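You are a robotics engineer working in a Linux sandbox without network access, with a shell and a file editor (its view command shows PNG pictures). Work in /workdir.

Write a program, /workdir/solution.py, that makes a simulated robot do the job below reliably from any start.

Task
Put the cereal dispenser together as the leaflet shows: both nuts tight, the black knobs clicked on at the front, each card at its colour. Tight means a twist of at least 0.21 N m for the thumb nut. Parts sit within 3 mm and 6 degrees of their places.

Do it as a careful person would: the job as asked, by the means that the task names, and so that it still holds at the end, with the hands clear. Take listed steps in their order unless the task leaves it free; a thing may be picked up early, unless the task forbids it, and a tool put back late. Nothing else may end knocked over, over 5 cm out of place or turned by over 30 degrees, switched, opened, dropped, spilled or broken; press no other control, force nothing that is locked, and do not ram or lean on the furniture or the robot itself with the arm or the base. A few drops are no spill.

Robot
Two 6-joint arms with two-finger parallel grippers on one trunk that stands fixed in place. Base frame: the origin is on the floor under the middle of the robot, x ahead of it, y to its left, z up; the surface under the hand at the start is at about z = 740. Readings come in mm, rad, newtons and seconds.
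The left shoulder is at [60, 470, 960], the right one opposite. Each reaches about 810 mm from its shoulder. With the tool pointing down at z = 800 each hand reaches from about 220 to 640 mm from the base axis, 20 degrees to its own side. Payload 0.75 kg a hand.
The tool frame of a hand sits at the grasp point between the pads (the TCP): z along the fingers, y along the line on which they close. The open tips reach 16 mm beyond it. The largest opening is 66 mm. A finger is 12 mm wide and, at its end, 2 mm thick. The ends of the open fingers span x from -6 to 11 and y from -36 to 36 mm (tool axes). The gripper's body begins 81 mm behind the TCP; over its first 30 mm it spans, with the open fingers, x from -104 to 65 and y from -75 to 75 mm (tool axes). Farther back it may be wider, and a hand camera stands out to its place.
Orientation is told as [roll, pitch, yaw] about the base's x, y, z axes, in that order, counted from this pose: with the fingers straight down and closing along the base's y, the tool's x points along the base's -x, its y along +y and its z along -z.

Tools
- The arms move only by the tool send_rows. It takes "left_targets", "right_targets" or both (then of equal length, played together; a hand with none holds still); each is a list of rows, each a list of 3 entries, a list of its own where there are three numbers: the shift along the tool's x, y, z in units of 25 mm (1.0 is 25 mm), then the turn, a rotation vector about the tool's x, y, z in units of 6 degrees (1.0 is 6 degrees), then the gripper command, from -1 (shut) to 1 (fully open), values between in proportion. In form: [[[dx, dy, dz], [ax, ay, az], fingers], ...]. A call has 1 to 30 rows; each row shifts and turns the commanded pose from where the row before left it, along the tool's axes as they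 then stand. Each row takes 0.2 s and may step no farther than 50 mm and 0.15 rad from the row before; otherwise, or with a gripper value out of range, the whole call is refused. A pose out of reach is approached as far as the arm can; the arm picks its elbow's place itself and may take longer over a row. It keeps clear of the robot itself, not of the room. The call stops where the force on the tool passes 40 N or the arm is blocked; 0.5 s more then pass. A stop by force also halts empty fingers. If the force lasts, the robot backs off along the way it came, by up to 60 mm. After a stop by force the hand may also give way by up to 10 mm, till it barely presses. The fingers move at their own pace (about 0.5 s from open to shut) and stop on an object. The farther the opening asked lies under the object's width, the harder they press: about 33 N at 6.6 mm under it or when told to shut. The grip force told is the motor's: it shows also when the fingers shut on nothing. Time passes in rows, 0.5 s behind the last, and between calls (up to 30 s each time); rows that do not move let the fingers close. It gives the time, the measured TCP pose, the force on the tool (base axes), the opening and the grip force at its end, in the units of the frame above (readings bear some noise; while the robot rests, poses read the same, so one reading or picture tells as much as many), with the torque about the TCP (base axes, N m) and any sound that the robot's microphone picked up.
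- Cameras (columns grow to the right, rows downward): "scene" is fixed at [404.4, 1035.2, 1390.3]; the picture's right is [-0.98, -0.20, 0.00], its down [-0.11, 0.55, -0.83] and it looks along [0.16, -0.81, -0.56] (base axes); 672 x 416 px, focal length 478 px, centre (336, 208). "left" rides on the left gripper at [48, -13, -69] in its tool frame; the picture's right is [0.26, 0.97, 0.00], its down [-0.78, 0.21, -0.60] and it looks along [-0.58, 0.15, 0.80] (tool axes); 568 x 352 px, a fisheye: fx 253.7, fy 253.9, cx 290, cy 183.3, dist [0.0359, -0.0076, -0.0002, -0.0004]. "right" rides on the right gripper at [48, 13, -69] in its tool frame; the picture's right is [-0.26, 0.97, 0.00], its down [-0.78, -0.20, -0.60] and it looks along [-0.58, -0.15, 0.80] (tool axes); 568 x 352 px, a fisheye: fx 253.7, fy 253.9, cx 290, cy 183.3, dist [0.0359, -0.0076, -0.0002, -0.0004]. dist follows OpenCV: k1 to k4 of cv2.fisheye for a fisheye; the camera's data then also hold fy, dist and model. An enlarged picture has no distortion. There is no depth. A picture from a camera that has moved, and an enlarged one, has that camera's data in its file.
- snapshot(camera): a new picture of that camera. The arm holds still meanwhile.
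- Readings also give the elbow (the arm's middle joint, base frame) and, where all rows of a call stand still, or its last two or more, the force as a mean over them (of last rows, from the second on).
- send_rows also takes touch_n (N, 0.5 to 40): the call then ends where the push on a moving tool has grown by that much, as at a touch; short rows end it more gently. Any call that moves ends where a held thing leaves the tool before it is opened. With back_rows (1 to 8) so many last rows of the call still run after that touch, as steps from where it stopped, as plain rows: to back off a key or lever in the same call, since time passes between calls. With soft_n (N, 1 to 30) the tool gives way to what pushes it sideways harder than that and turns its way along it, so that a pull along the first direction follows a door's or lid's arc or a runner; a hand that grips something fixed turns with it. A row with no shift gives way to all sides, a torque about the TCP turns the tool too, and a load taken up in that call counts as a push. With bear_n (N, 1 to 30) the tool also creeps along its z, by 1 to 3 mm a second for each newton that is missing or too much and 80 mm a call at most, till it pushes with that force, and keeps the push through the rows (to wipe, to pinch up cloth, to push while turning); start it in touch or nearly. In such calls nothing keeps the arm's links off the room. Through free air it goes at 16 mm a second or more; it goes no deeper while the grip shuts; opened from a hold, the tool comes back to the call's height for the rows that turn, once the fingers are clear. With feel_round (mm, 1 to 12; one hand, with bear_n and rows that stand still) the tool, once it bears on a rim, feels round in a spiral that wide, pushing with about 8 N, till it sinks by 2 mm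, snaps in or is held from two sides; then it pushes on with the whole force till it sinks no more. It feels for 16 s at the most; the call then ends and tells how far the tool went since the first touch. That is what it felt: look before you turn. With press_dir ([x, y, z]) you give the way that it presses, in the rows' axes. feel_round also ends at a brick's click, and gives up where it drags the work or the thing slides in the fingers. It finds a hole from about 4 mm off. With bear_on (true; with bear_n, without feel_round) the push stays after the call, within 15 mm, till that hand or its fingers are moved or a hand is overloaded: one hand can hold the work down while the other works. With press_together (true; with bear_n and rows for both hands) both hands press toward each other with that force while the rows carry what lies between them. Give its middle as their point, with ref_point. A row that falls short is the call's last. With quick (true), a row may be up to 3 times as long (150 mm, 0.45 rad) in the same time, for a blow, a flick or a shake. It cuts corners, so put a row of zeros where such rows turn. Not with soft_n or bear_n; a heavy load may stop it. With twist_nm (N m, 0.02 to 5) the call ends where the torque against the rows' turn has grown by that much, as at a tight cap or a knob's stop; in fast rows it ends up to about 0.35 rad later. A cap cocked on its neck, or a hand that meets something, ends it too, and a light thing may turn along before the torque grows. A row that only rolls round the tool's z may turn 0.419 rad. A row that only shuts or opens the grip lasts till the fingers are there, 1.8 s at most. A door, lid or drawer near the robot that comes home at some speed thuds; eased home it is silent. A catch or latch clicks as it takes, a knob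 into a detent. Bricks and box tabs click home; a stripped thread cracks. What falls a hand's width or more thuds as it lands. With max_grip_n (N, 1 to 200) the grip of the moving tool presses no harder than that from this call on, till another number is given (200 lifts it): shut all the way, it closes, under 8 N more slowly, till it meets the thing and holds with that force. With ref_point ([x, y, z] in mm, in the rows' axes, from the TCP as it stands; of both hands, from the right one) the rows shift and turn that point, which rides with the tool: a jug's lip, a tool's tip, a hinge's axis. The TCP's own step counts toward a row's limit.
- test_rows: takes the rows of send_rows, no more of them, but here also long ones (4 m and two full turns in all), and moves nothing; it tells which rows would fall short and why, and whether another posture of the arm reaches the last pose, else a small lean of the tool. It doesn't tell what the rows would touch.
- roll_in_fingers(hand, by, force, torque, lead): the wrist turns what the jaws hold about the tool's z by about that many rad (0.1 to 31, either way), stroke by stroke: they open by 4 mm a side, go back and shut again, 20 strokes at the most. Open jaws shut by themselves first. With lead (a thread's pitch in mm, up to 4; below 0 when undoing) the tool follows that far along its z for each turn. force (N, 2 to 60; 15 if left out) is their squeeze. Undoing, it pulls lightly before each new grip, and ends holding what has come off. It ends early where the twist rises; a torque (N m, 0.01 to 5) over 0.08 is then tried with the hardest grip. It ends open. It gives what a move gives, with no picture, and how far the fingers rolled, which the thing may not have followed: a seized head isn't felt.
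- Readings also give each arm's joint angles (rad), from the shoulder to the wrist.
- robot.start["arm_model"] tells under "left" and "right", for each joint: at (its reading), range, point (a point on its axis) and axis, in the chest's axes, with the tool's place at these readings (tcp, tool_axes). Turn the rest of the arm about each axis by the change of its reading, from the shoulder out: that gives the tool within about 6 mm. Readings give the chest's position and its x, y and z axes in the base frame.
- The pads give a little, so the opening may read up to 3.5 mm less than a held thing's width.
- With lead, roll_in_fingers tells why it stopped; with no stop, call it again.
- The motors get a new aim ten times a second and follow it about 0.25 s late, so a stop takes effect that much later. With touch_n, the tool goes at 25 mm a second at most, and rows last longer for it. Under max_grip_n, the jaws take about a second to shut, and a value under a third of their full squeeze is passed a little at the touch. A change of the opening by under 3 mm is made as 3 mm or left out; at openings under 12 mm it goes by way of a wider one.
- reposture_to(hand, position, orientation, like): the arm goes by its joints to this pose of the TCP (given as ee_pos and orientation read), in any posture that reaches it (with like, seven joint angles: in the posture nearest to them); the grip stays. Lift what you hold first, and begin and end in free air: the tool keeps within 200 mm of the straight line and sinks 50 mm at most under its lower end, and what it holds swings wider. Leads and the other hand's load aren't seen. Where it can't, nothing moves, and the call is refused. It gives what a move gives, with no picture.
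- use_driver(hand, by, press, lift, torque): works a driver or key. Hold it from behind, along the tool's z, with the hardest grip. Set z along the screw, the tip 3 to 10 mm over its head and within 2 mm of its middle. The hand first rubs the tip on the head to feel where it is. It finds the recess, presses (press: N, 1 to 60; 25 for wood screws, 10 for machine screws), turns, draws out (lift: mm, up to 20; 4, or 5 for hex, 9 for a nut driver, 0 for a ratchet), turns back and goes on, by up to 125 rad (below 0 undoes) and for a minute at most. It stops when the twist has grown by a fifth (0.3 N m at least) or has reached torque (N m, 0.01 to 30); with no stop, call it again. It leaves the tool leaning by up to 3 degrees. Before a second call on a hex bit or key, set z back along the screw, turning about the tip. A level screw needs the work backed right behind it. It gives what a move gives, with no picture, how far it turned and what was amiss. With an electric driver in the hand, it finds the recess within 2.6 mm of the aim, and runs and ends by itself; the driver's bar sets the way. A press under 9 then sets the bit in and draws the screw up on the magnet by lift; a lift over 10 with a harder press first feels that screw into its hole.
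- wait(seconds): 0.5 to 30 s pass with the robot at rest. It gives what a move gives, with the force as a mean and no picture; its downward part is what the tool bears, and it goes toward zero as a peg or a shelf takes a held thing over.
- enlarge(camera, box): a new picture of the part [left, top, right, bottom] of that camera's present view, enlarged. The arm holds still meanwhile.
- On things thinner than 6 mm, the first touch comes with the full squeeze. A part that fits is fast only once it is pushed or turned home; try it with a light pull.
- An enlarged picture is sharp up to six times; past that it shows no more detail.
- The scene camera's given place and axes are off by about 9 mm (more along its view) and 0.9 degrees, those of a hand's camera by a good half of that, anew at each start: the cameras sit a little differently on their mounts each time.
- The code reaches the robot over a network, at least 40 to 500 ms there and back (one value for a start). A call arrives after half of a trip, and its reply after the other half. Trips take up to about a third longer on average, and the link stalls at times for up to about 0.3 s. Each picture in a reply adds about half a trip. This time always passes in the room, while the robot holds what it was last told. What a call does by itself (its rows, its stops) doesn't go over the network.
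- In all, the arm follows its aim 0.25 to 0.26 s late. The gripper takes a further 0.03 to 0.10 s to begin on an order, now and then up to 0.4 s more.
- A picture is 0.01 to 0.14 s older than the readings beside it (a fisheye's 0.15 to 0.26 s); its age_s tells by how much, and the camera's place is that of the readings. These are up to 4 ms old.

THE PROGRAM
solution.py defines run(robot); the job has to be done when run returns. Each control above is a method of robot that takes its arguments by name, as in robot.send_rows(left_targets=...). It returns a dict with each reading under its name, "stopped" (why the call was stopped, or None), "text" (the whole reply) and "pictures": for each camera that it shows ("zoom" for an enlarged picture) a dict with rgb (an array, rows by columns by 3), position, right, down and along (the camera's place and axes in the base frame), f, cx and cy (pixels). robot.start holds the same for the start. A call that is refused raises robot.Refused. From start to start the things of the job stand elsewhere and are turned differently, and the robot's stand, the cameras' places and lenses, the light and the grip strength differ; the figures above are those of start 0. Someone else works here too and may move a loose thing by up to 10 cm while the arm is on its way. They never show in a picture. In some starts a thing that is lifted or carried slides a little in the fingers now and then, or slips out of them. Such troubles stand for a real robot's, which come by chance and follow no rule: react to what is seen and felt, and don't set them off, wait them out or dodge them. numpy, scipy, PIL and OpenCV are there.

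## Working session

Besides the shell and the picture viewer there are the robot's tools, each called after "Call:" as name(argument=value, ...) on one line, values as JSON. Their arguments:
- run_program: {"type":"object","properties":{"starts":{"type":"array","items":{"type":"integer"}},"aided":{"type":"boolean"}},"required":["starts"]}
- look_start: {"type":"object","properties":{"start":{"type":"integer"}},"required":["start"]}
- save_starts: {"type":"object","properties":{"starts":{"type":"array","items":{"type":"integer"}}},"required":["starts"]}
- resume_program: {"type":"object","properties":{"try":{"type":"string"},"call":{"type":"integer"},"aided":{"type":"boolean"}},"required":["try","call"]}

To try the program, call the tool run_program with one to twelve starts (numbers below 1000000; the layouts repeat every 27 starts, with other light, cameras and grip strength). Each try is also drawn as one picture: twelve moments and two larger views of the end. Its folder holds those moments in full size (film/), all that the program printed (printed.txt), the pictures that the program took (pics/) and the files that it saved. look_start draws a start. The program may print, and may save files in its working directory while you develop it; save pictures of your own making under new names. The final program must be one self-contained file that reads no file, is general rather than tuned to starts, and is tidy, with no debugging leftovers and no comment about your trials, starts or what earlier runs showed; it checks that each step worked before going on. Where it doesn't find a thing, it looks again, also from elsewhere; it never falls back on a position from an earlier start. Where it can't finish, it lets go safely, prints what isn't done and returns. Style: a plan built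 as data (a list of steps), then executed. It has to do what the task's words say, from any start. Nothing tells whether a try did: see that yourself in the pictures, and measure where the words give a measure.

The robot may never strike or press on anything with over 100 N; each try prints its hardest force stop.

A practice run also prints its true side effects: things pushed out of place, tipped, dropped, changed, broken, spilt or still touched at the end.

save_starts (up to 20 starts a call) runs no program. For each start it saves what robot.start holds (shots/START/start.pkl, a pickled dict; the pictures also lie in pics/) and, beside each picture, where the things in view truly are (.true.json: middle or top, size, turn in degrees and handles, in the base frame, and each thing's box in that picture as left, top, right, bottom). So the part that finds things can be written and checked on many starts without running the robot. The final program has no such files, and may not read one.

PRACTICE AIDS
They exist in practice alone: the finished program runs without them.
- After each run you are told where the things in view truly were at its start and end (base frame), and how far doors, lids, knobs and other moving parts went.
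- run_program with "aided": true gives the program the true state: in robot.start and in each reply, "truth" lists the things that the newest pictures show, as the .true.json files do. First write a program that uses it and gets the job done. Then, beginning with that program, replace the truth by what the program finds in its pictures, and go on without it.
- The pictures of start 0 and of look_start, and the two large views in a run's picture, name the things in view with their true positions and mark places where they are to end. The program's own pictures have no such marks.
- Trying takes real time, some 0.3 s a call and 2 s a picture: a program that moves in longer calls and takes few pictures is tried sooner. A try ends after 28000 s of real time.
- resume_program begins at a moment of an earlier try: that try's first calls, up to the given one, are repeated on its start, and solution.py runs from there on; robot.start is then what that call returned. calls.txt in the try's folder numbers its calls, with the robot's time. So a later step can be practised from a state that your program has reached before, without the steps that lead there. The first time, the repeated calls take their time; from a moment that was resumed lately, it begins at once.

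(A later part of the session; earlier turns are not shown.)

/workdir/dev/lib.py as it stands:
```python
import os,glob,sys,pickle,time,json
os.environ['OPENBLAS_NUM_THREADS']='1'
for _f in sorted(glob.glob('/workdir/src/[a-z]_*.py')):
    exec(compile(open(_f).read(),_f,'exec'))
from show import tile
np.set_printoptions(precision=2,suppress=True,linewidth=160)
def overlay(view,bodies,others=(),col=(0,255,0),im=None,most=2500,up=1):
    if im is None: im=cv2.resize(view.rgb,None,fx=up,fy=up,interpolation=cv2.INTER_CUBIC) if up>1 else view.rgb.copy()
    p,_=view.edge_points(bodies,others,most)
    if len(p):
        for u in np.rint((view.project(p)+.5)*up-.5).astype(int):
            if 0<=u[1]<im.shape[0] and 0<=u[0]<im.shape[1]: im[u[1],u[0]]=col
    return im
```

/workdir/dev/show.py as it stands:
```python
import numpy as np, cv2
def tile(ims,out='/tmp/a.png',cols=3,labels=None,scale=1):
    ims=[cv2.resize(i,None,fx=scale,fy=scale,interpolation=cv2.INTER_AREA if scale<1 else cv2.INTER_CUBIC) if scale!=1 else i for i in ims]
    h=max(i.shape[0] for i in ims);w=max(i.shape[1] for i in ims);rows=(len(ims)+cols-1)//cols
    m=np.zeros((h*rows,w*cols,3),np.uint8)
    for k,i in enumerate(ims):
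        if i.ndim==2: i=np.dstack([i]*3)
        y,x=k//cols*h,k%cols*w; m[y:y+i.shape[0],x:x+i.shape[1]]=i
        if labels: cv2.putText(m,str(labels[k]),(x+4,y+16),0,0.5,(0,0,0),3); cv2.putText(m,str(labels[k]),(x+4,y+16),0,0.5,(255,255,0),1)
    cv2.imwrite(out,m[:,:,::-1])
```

Call:
run_program(starts=[0,1,4,5,10,14,15,22,26,29])

```text
start 0: the program ran to its end; ended at 76 s after 41 calls; force stops 0; side effects: none; picture: runs/012_start0/film.png
truly, at the start (base frame, mm): cereal stand middle [657.0, 136.0, 806.0], turned 164.0 degrees; crumb pan middle [319.0, 144.0, 749.0], turned -85.0 degrees; bridge board middle [441.0, 114.0, 746.0], turned -94.0 degrees; cereal chute middle [493.0, 314.0, 782.0], turned -77.0 degrees; paddle wheel middle [368.0, 357.0, 760.0], turned -81.0 degrees; cereal hopper middle [617.0, 316.0, 789.0], turned -171.0 degrees; hopper lid middle [597.0, 456.0, 756.0], turned 24.0 degrees; cereal chute middle [480.0, -99.0, 782.0], turned -95.0 degrees; paddle wheel middle [333.0, -96.0, 760.0], turned -52.0 degrees; cereal hopper middle [594.0, -62.0, 789.0], turned 121.0 degrees; hopper lid middle [742.0, -230.0, 756.0], turned 96.0 degrees; name card middle [390.0, -282.0, 766.0], turned -95.0 degrees; name card middle [438.0, -286.0, 766.0], turned -95.0 degrees; thumb nut middle [382.0, 292.0, 747.0], turned -89.0 degrees; wheel knob middle [480.0, 453.0, 751.0], turned 130.0 degrees; thumb nut middle [309.0, -15.0, 747.0], turned -59.0 degrees
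truly, at the end (base frame, mm): cereal stand middle [657.0, 136.0, 806.0], turned 164.0 degrees; crumb pan middle [319.0, 144.0, 749.0], turned -85.0 degrees; bridge board middle [441.0, 114.0, 746.0], turned -94.0 degrees; cereal chute middle [493.0, 314.0, 782.0], turned -77.0 degrees; paddle wheel middle [368.0, 357.0, 760.0], turned -81.0 degrees; cereal hopper middle [617.0, 316.0, 789.0], turned -171.0 degrees; hopper lid middle [597.0, 456.0, 756.0], turned 24.0 degrees; cereal chute middle [480.0, -99.0, 782.0], turned -95.0 degrees; paddle wheel middle [333.0, -96.0, 760.0], turned -52.0 degrees; cereal hopper middle [594.0, -62.0, 789.0], turned 121.0 degrees; hopper lid middle [742.0, -230.0, 756.0], turned 96.0 degrees; name card middle [390.0, -282.0, 766.0], turned -95.0 degrees; name card middle [438.0, -286.0, 766.0], turned -95.0 degrees; thumb nut middle [382.0, 292.0, 747.0], turned -89.0 degrees; wheel knob middle [480.0, 453.0, 751.0], turned 130.0 degrees; thumb nut middle [309.0, -15.0, 747.0], turned -59.0 degrees
wall 56.18659687042236 sim 75.8 25

start 1: the program ran to its end; ended at 79 s after 43 calls; force stops 0; side effects: none; picture: runs/012_start1/film.png
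truly, at the start (base frame, mm): cereal stand middle [535.0, -70.0, 806.0], turned -90.0 degrees; crumb pan middle [315.0, -88.0, 749.0], turned -87.0 degrees; bridge board middle [402.0, -104.0, 746.0], turned -88.0 degrees; cereal chute middle [596.0, 130.0, 782.0], turned -129.0 degrees; paddle wheel middle [330.0, 158.0, 760.0], turned -59.0 degrees; cereal hopper middle [681.0, -62.0, 789.0], turned 23.0 degrees; hopper lid middle [584.0, 302.0, 756.0], turned 178.0 degrees; cereal chute middle [317.0, -362.0, 782.0], turned -164.0 degrees; paddle wheel middle [380.0, -285.0, 760.0], turned -90.0 degrees; cereal hopper middle [713.0, -240.0, 789.0], turned -66.0 degrees; hopper lid middle [616.0, -441.0, 756.0], turned 59.0 degrees; name card middle [461.0, -515.0, 766.0], turned -84.0 degrees; name card middle [508.0, -510.0, 766.0], turned -84.0 degrees; thumb nut middle [310.0, 70.0, 747.0], turned -59.0 degrees; wheel knob middle [448.0, 188.0, 751.0], turned 15.0 degrees; thumb nut middle [292.0, -241.0, 747.0], turned -90.0 degrees
truly, at the end (base frame, mm): cereal stand middle [535.0, -70.0, 806.0], turned -90.0 degrees; crumb pan middle [315.0, -88.0, 749.0], turned -87.0 degrees; bridge board middle [402.0, -104.0, 746.0], turned -88.0 degrees; cereal chute middle [596.0, 130.0, 782.0], turned -129.0 degrees; paddle wheel middle [330.0, 158.0, 760.0], turned -59.0 degrees; cereal hopper middle [681.0, -62.0, 789.0], turned 23.0 degrees; hopper lid middle [584.0, 302.0, 756.0], turned 178.0 degrees; cereal chute middle [317.0, -362.0, 782.0], turned -164.0 degrees; paddle wheel middle [380.0, -285.0, 760.0], turned -90.0 degrees; cereal hopper middle [713.0, -240.0, 789.0], turned -66.0 degrees; hopper lid middle [616.0, -441.0, 756.0], turned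 59.0 degrees; name card middle [461.0, -515.0, 766.0], turned -84.0 degrees; name card middle [508.0, -510.0, 766.0], turned -84.0 degrees; thumb nut middle [310.0, 70.0, 747.0], turned -59.0 degrees; wheel knob middle [448.0, 188.0, 751.0], turned 15.0 degrees; thumb nut middle [292.0, -241.0, 747.0], turned -90.0 degrees
wall 58.217814445495605 sim 78.0 27

start 4: the program ran to its end; ended at 79 s after 39 calls; force stops 0; side effects: none; picture: runs/012_start4/film.png
truly, at the start (base frame, mm): cereal stand middle [574.0, -85.0, 806.0], turned 1.0 degrees; crumb pan middle [280.0, -130.0, 749.0], turned -90.0 degrees; bridge board middle [368.0, -138.0, 746.0], turned -84.0 degrees; cereal chute middle [450.0, 75.0, 782.0], turned 126.0 degrees; paddle wheel middle [325.0, 91.0, 760.0], turned -85.0 degrees; cereal hopper middle [579.0, 57.0, 789.0], turned -90.0 degrees; hopper lid middle [546.0, 227.0, 756.0], turned 75.0 degrees; cereal chute middle [356.0, -628.0, 782.0], turned 34.0 degrees; paddle wheel middle [331.0, -338.0, 760.0], turned -98.0 degrees; cereal hopper middle [531.0, -363.0, 789.0], turned -147.0 degrees; hopper lid middle [570.0, -574.0, 756.0], turned -167.0 degrees; name card middle [295.0, -485.0, 766.0], turned -75.0 degrees; name card middle [341.0, -473.0, 766.0], turned -75.0 degrees; thumb nut middle [282.0, 157.0, 747.0], turned -113.0 degrees; wheel knob middle [386.0, 174.0, 751.0], turned -70.0 degrees; thumb nut middle [244.0, -273.0, 747.0], turned -104.0 degrees
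truly, at the end (base frame, mm): cereal stand middle [574.0, -85.0, 806.0], turned 1.0 degrees; crumb pan middle [280.0, -130.0, 749.0], turned -90.0 degrees; bridge board middle [368.0, -138.0, 746.0], turned -84.0 degrees; cereal chute middle [450.0, 75.0, 782.0], turned 126.0 degrees; paddle wheel middle [325.0, 91.0, 760.0], turned -85.0 degrees; cereal hopper middle [579.0, 57.0, 789.0], turned -90.0 degrees; hopper lid middle [546.0, 227.0, 756.0], turned 75.0 degrees; cereal chute middle [356.0, -628.0, 782.0], turned 34.0 degrees; paddle wheel middle [331.0, -338.0, 760.0], turned -98.0 degrees; cereal hopper middle [531.0, -363.0, 789.0], turned -147.0 degrees; hopper lid middle [570.0, -574.0, 756.0], turned -167.0 degrees; name card middle [295.0, -485.0, 766.0], turned -75.0 degrees; name card middle [341.0, -473.0, 766.0], turned -75.0 degrees; thumb nut middle [282.0, 157.0, 747.0], turned -113.0 degrees; wheel knob middle [386.0, 174.0, 751.0], turned -70.0 degrees; thumb nut middle [244.0, -273.0, 747.0], turned -104.0 degrees
wall 57.27805304527283 sim 78.1 23

start 5: the program ran to its end; ended at 75 s after 40 calls; force stops 0; side effects: none; picture: runs/012_start5/film.png
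truly, at the start (base frame, mm): cereal stand middle [567.0, -26.0, 806.0], turned 24.0 degrees; crumb pan middle [255.0, -65.0, 749.0], turned -91.0 degrees; bridge board middle [350.0, -53.0, 746.0], turned -85.0 degrees; cereal chute middle [324.0, 300.0, 782.0], turned 169.0 degrees; paddle wheel middle [347.0, 145.0, 760.0], turned -88.0 degrees; cereal hopper middle [526.0, 172.0, 789.0], turned -71.0 degrees; hopper lid middle [506.0, 399.0, 756.0], turned -41.0 degrees; cereal chute middle [327.0, -309.0, 782.0], turned 107.0 degrees; paddle wheel middle [330.0, -235.0, 760.0], turned -90.0 degrees; cereal hopper middle [544.0, -229.0, 789.0], turned -113.0 degrees; hopper lid middle [597.0, -387.0, 756.0], turned -146.0 degrees; name card middle [414.0, -407.0, 766.0], turned -106.0 degrees; name card middle [460.0, -421.0, 766.0], turned -106.0 degrees; thumb nut middle [259.0, 112.0, 747.0], turned -81.0 degrees; wheel knob middle [427.0, 231.0, 751.0], turned -80.0 degrees; thumb nut middle [247.0, -285.0, 747.0], turned 89.0 degrees
truly, at the end (base frame, mm): cereal stand middle [567.0, -26.0, 806.0], turned 24.0 degrees; crumb pan middle [255.0, -65.0, 749.0], turned -91.0 degrees; bridge board middle [350.0, -53.0, 746.0], turned -85.0 degrees; cereal chute middle [324.0, 300.0, 782.0], turned 169.0 degrees; paddle wheel middle [347.0, 145.0, 760.0], turned -88.0 degrees; cereal hopper middle [526.0, 172.0, 789.0], turned -71.0 degrees; hopper lid middle [506.0, 399.0, 756.0], turned -41.0 degrees; cereal chute middle [327.0, -309.0, 782.0], turned 107.0 degrees; paddle wheel middle [330.0, -235.0, 760.0], turned -90.0 degrees; cereal hopper middle [544.0, -229.0, 789.0], turned -113.0 degrees; hopper lid middle [597.0, -387.0, 756.0], turned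 -146.0 degrees; name card middle [414.0, -407.0, 766.0], turned -106.0 degrees; name card middle [460.0, -421.0, 766.0], turned -106.0 degrees; thumb nut middle [259.0, 112.0, 747.0], turned -81.0 degrees; wheel knob middle [427.0, 231.0, 751.0], turned -80.0 degrees; thumb nut middle [247.0, -285.0, 747.0], turned 89.0 degrees
wall 58.78953790664673 sim 74.6 24

start 10: the program ran to its end; ended at 79 s after 42 calls; force stops 0; side effects: none; picture: runs/012_start10/film.png
truly, at the start (base frame, mm): cereal stand middle [605.0, -141.0, 806.0], turned -26.0 degrees; crumb pan middle [286.0, -121.0, 749.0], turned -91.0 degrees; bridge board middle [393.0, -122.0, 746.0], turned -90.0 degrees; cereal chute middle [430.0, 91.0, 782.0], turned -61.0 degrees; paddle wheel middle [327.0, 79.0, 760.0], turned -87.0 degrees; cereal hopper middle [557.0, 86.0, 789.0], turned -93.0 degrees; hopper lid middle [316.0, 188.0, 756.0], turned -91.0 degrees; cereal chute middle [299.0, -411.0, 782.0], turned 157.0 degrees; paddle wheel middle [332.0, -324.0, 760.0], turned -92.0 degrees; cereal hopper middle [626.0, -359.0, 789.0], turned -90.0 degrees; hopper lid middle [462.0, -543.0, 756.0], turned -141.0 degrees; name card middle [478.0, -385.0, 766.0], turned -112.0 degrees; name card middle [523.0, -403.0, 766.0], turned -112.0 degrees; thumb nut middle [250.0, 23.0, 747.0], turned -85.0 degrees; wheel knob middle [502.0, 178.0, 751.0], turned -99.0 degrees; thumb nut middle [249.0, -272.0, 747.0], turned -24.0 degrees
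truly, at the end (base frame, mm): cereal stand middle [605.0, -141.0, 806.0], turned -26.0 degrees; crumb pan middle [286.0, -121.0, 749.0], turned -91.0 degrees; bridge board middle [393.0, -122.0, 746.0], turned -90.0 degrees; cereal chute middle [430.0, 91.0, 782.0], turned -61.0 degrees; paddle wheel middle [327.0, 79.0, 760.0], turned -87.0 degrees; cereal hopper middle [557.0, 86.0, 789.0], turned -93.0 degrees; hopper lid middle [316.0, 188.0, 756.0], turned -91.0 degrees; cereal chute middle [299.0, -411.0, 782.0], turned 157.0 degrees; paddle wheel middle [332.0, -324.0, 760.0], turned -92.0 degrees; cereal hopper middle [626.0, -359.0, 789.0], turned -90.0 degrees; hopper lid middle [462.0, -543.0, 756.0], turned -141.0 degrees; name card middle [478.0, -385.0, 766.0], turned -112.0 degrees; name card middle [523.0, -403.0, 766.0], turned -112.0 degrees; thumb nut middle [250.0, 23.0, 747.0], turned -85.0 degrees; wheel knob middle [502.0, 178.0, 751.0], turned -99.0 degrees; thumb nut middle [249.0, -272.0, 747.0], turned -24.0 degrees
wall 58.627885580062866 sim 78.1 26

start 14: the program ran to its end; ended at 92 s after 43 calls; force stops 0; side effects: none; picture: runs/012_start14/film.png
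truly, at the start (base frame, mm): cereal stand middle [607.0, -53.0, 806.0], turned -87.0 degrees; crumb pan middle [353.0, -41.0, 749.0], turned -91.0 degrees; bridge board middle [462.0, -73.0, 746.0], turned -98.0 degrees; cereal chute middle [395.0, 325.0, 782.0], turned -118.0 degrees; paddle wheel middle [424.0, 144.0, 760.0], turned -58.0 degrees; cereal hopper middle [638.0, 164.0, 789.0], turned -95.0 degrees; hopper lid middle [644.0, 313.0, 756.0], turned -124.0 degrees; cereal chute middle [750.0, -190.0, 782.0], turned 26.0 degrees; paddle wheel middle [515.0, -351.0, 760.0], turned -81.0 degrees; cereal hopper middle [640.0, -330.0, 789.0], turned -106.0 degrees; hopper lid middle [666.0, -501.0, 756.0], turned 163.0 degrees; name card middle [449.0, -442.0, 766.0], turned -86.0 degrees; name card middle [497.0, -439.0, 766.0], turned -86.0 degrees; thumb nut middle [425.0, 220.0, 747.0], turned 88.0 degrees; wheel knob middle [504.0, 242.0, 751.0], turned -80.0 degrees; thumb nut middle [370.0, -210.0, 747.0], turned -72.0 degrees
truly, at the end (base frame, mm): cereal stand middle [607.0, -53.0, 806.0], turned -87.0 degrees; crumb pan middle [353.0, -41.0, 749.0], turned -91.0 degrees; bridge board middle [462.0, -73.0, 746.0], turned -98.0 degrees; cereal chute middle [395.0, 325.0, 782.0], turned -118.0 degrees; paddle wheel middle [424.0, 144.0, 760.0], turned -58.0 degrees; cereal hopper middle [638.0, 164.0, 789.0], turned -95.0 degrees; hopper lid middle [644.0, 313.0, 756.0], turned -124.0 degrees; cereal chute middle [750.0, -190.0, 782.0], turned 26.0 degrees; paddle wheel middle [515.0, -351.0, 760.0], turned -81.0 degrees; cereal hopper middle [640.0, -330.0, 789.0], turned -106.0 degrees; hopper lid middle [666.0, -501.0, 756.0], turned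 163.0 degrees; name card middle [449.0, -442.0, 766.0], turned -86.0 degrees; name card middle [497.0, -439.0, 766.0], turned -86.0 degrees; thumb nut middle [425.0, 220.0, 747.0], turned 88.0 degrees; wheel knob middle [504.0, 242.0, 751.0], turned -80.0 degrees; thumb nut middle [370.0, -210.0, 747.0], turned -72.0 degrees
wall 65.48692512512207 sim 90.5 27

start 15: the program ran to its end; ended at 84 s after 42 calls; force stops 0; side effects: none; picture: runs/012_start15/film.png
truly, at the start (base frame, mm): cereal stand middle [632.0, -151.0, 806.0], turned 11.0 degrees; crumb pan middle [318.0, -188.0, 749.0], turned -97.0 degrees; bridge board middle [411.0, -185.0, 746.0], turned -93.0 degrees; cereal chute middle [548.0, 48.0, 782.0], turned -100.0 degrees; paddle wheel middle [453.0, 13.0, 760.0], turned -79.0 degrees; cereal hopper middle [353.0, 199.0, 789.0], turned -125.0 degrees; hopper lid middle [572.0, 287.0, 756.0], turned -141.0 degrees; cereal chute middle [324.0, -488.0, 782.0], turned -177.0 degrees; paddle wheel middle [379.0, -419.0, 760.0], turned -90.0 degrees; cereal hopper middle [655.0, -412.0, 789.0], turned 172.0 degrees; hopper lid middle [714.0, -592.0, 756.0], turned -13.0 degrees; name card middle [451.0, -584.0, 766.0], turned -56.0 degrees; name card middle [491.0, -558.0, 766.0], turned -56.0 degrees; thumb nut middle [334.0, -28.0, 747.0], turned -41.0 degrees; wheel knob middle [464.0, 101.0, 751.0], turned -65.0 degrees; thumb nut middle [298.0, -366.0, 747.0], turned -2.0 degrees
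truly, at the end (base frame, mm): cereal stand middle [632.0, -151.0, 806.0], turned 11.0 degrees; crumb pan middle [318.0, -188.0, 749.0], turned -97.0 degrees; bridge board middle [411.0, -185.0, 746.0], turned -93.0 degrees; cereal chute middle [548.0, 48.0, 782.0], turned -100.0 degrees; paddle wheel middle [453.0, 13.0, 760.0], turned -79.0 degrees; cereal hopper middle [353.0, 199.0, 789.0], turned -125.0 degrees; hopper lid middle [572.0, 287.0, 756.0], turned -141.0 degrees; cereal chute middle [324.0, -488.0, 782.0], turned -177.0 degrees; paddle wheel middle [379.0, -419.0, 760.0], turned -90.0 degrees; cereal hopper middle [655.0, -412.0, 789.0], turned 172.0 degrees; hopper lid middle [714.0, -592.0, 756.0], turned -13.0 degrees; name card middle [451.0, -584.0, 766.0], turned -56.0 degrees; name card middle [491.0, -558.0, 766.0], turned -56.0 degrees; thumb nut middle [334.0, -28.0, 747.0], turned -41.0 degrees; wheel knob middle [464.0, 101.0, 751.0], turned -65.0 degrees; thumb nut middle [298.0, -366.0, 747.0], turned -2.0 degrees
wall 60.57004952430725 sim 82.9 26

start 22: the program ran to its end; ended at 90 s after 42 calls; force stops 0; side effects: none; picture: runs/012_start22/film.png
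truly, at the start (base frame, mm): cereal stand middle [629.0, -75.0, 806.0], turned -34.0 degrees; crumb pan middle [323.0, -70.0, 749.0], turned -90.0 degrees; bridge board middle [401.0, -62.0, 746.0], turned -88.0 degrees; cereal chute middle [609.0, 350.0, 782.0], turned -48.0 degrees; paddle wheel middle [337.0, 147.0, 760.0], turned -81.0 degrees; cereal hopper middle [565.0, 169.0, 789.0], turned 164.0 degrees; hopper lid middle [472.0, 332.0, 756.0], turned -30.0 degrees; cereal chute middle [356.0, -401.0, 782.0], turned -19.0 degrees; paddle wheel middle [403.0, -283.0, 760.0], turned -75.0 degrees; cereal hopper middle [621.0, -324.0, 789.0], turned 11.0 degrees; hopper lid middle [630.0, -483.0, 756.0], turned 162.0 degrees; name card middle [449.0, -425.0, 766.0], turned -99.0 degrees; name card middle [496.0, -433.0, 766.0], turned -99.0 degrees; thumb nut middle [312.0, 70.0, 747.0], turned -46.0 degrees; wheel knob middle [420.0, 229.0, 751.0], turned -86.0 degrees; thumb nut middle [299.0, -222.0, 747.0], turned 157.0 degrees
truly, at the end (base frame, mm): cereal stand middle [629.0, -75.0, 806.0], turned -34.0 degrees; crumb pan middle [323.0, -70.0, 749.0], turned -90.0 degrees; bridge board middle [401.0, -62.0, 746.0], turned -88.0 degrees; cereal chute middle [609.0, 350.0, 782.0], turned -48.0 degrees; paddle wheel middle [337.0, 147.0, 760.0], turned -81.0 degrees; cereal hopper middle [565.0, 169.0, 789.0], turned 164.0 degrees; hopper lid middle [472.0, 332.0, 756.0], turned -30.0 degrees; cereal chute middle [356.0, -401.0, 782.0], turned -19.0 degrees; paddle wheel middle [403.0, -283.0, 760.0], turned -75.0 degrees; cereal hopper middle [621.0, -324.0, 789.0], turned 11.0 degrees; hopper lid middle [630.0, -483.0, 756.0], turned 162.0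 degrees; name card middle [496.0, -433.0, 766.0], turned -99.0 degrees; thumb nut middle [312.0, 70.0, 747.0], turned -46.0 degrees; wheel knob middle [420.0, 229.0, 751.0], turned -86.0 degrees; thumb nut middle [299.0, -222.0, 747.0], turned 157.0 degrees; wheel knob middle [485.0, -254.0, 751.0], turned 0.0 degrees
wall 62.95086359977722 sim 88.7 26

start 26: the program ran to its end; ended at 75 s after 43 calls; force stops 0; side effects: none; picture: runs/012_start26/film.png
truly, at the start (base frame, mm): cereal stand middle [566.0, -74.0, 806.0], turned 89.0 degrees; crumb pan middle [316.0, -54.0, 749.0], turned -99.0 degrees; bridge board middle [441.0, -48.0, 746.0], turned -93.0 degrees; cereal chute middle [482.0, 151.0, 782.0], turned -87.0 degrees; paddle wheel middle [376.0, 166.0, 760.0], turned -108.0 degrees; cereal hopper middle [593.0, 175.0, 789.0], turned 169.0 degrees; hopper lid middle [504.0, 359.0, 756.0], turned -168.0 degrees; cereal chute middle [318.0, -414.0, 782.0], turned -73.0 degrees; paddle wheel middle [347.0, -277.0, 760.0], turned -88.0 degrees; cereal hopper middle [650.0, -340.0, 789.0], turned 132.0 degrees; hopper lid middle [662.0, -506.0, 756.0], turned -36.0 degrees; name card middle [411.0, -455.0, 766.0], turned -90.0 degrees; name card middle [459.0, -455.0, 766.0], turned -90.0 degrees; thumb nut middle [302.0, 94.0, 747.0], turned -81.0 degrees; wheel knob middle [498.0, 253.0, 751.0], turned -55.0 degrees; thumb nut middle [334.0, -212.0, 747.0], turned -112.0 degrees
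truly, at the end (base frame, mm): cereal stand middle [566.0, -74.0, 806.0], turned 89.0 degrees; crumb pan middle [316.0, -54.0, 749.0], turned -99.0 degrees; bridge board middle [441.0, -48.0, 746.0], turned -93.0 degrees; cereal chute middle [482.0, 151.0, 782.0], turned -87.0 degrees; paddle wheel middle [376.0, 166.0, 760.0], turned -108.0 degrees; cereal hopper middle [593.0, 175.0, 789.0], turned 169.0 degrees; hopper lid middle [504.0, 359.0, 756.0], turned -168.0 degrees; cereal chute middle [318.0, -414.0, 782.0], turned -73.0 degrees; paddle wheel middle [347.0, -277.0, 760.0], turned -88.0 degrees; cereal hopper middle [650.0, -340.0, 789.0], turned 132.0 degrees; hopper lid middle [662.0, -506.0, 756.0], turned -36.0 degrees; name card middle [411.0, -455.0, 766.0], turned -90.0 degrees; name card middle [459.0, -455.0, 766.0], turned -90.0 degrees; thumb nut middle [302.0, 94.0, 747.0], turned -81.0 degrees; wheel knob middle [498.0, 253.0, 751.0], turned -55.0 degrees; thumb nut middle [334.0, -212.0, 747.0], turned -112.0 degrees
wall 57.05570578575134 sim 74.8 27

start 29: the program ran to its end; ended at 80 s after 39 calls; force stops 0; side effects: none; picture: runs/012_start29/film.png
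truly, at the start (base frame, mm): cereal stand middle [473.0, -111.0, 806.0], turned -91.0 degrees; crumb pan middle [266.0, -140.0, 749.0], turned -97.0 degrees; bridge board middle [361.0, -120.0, 746.0], turned -90.0 degrees; cereal chute middle [625.0, -101.0, 782.0], turned 92.0 degrees; paddle wheel middle [311.0, 129.0, 760.0], turned -91.0 degrees; cereal hopper middle [503.0, 147.0, 789.0], turned -31.0 degrees; hopper lid middle [394.0, 380.0, 756.0], turned 67.0 degrees; cereal chute middle [483.0, -318.0, 782.0], turned 59.0 degrees; paddle wheel middle [317.0, -355.0, 760.0], turned -98.0 degrees; cereal hopper middle [620.0, -346.0, 789.0], turned 38.0 degrees; hopper lid middle [545.0, -496.0, 756.0], turned -167.0 degrees; name card middle [312.0, -493.0, 766.0], turned -94.0 degrees; name card middle [360.0, -497.0, 766.0], turned -94.0 degrees; thumb nut middle [258.0, 38.0, 747.0], turned -87.0 degrees; wheel knob middle [398.0, 135.0, 751.0], turned -6.0 degrees; thumb nut middle [287.0, -279.0, 747.0], turned 13.0 degrees
truly, at the end (base frame, mm): cereal stand middle [473.0, -111.0, 806.0], turned -91.0 degrees; crumb pan middle [266.0, -140.0, 749.0], turned -97.0 degrees; bridge board middle [361.0, -120.0, 746.0], turned -90.0 degrees; cereal chute middle [625.0, -101.0, 782.0], turned 92.0 degrees; paddle wheel middle [311.0, 129.0, 760.0], turned -91.0 degrees; cereal hopper middle [503.0, 147.0, 789.0], turned -31.0 degrees; hopper lid middle [394.0, 380.0, 756.0], turned 67.0 degrees; cereal chute middle [483.0, -318.0, 782.0], turned 59.0 degrees; paddle wheel middle [317.0, -355.0, 760.0], turned -98.0 degrees; cereal hopper middle [620.0, -346.0, 789.0], turned 38.0 degrees; hopper lid middle [545.0, -496.0, 756.0], turned -167.0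 degrees; name card middle [312.0, -493.0, 766.0], turned -94.0 degrees; name card middle [360.0, -497.0, 766.0], turned -94.0 degrees; thumb nut middle [258.0, 38.0, 747.0], turned -87.0 degrees; wheel knob middle [398.0, 135.0, 751.0], turned -6.0 degrees; thumb nut middle [287.0, -279.0, 747.0], turned 13.0 degrees
wall 58.261523962020874 sim 79.3 23
```

```bash
cd /workdir/dev; cat > s12.py <<'EOF'
from lib import *
def load(s,run='012'):
    log,st=pickle.load(open(f'/workdir/runs/{run}_start{s}/log.pkl','rb'))
    for l in log: l['pic']['rgb']=cv2.imdecode(l['pic']['rgb'],1)
    return log,st
if __name__=='__main__':
    log,st=load(15)
    for l in log:
        if l['tag'][0]=='tile': print(l['tag'],l['pic']['f'],l['pic']['cx'],l['pic']['cy'],l['pic']['rgb'].mean())
    tile([l['pic']['rgb'][:416,:568] for l in log if l['tag'] in('look','scene')],'/tmp/a.png',4,None,0.85)
EOF
python s12.py
```

```text
('tile', np.float64(0.0), np.float64(37.0)) 1160.9 896.0 456.0 161.14444420596763
('tile', np.float64(0.0), np.float64(193.0)) 1160.9 896.0 40.0 131.3270721249237
('tile', np.float64(0.0), 260) 1160.9 896.0 -138.7 129.25729023580587
('tile', np.float64(252.0), np.float64(37.0)) 1160.9 224.0 456.0 127.50093602144383
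('tile', np.float64(252.0), np.float64(193.0)) 1160.9 224.0 40.0 103.81471067994505
('tile', np.float64(252.0), 260) 1160.9 224.0 -138.7 96.02051615918803
('tile', 420, np.float64(37.0)) 1160.9 -224.0 456.0 92.66459072611417
```

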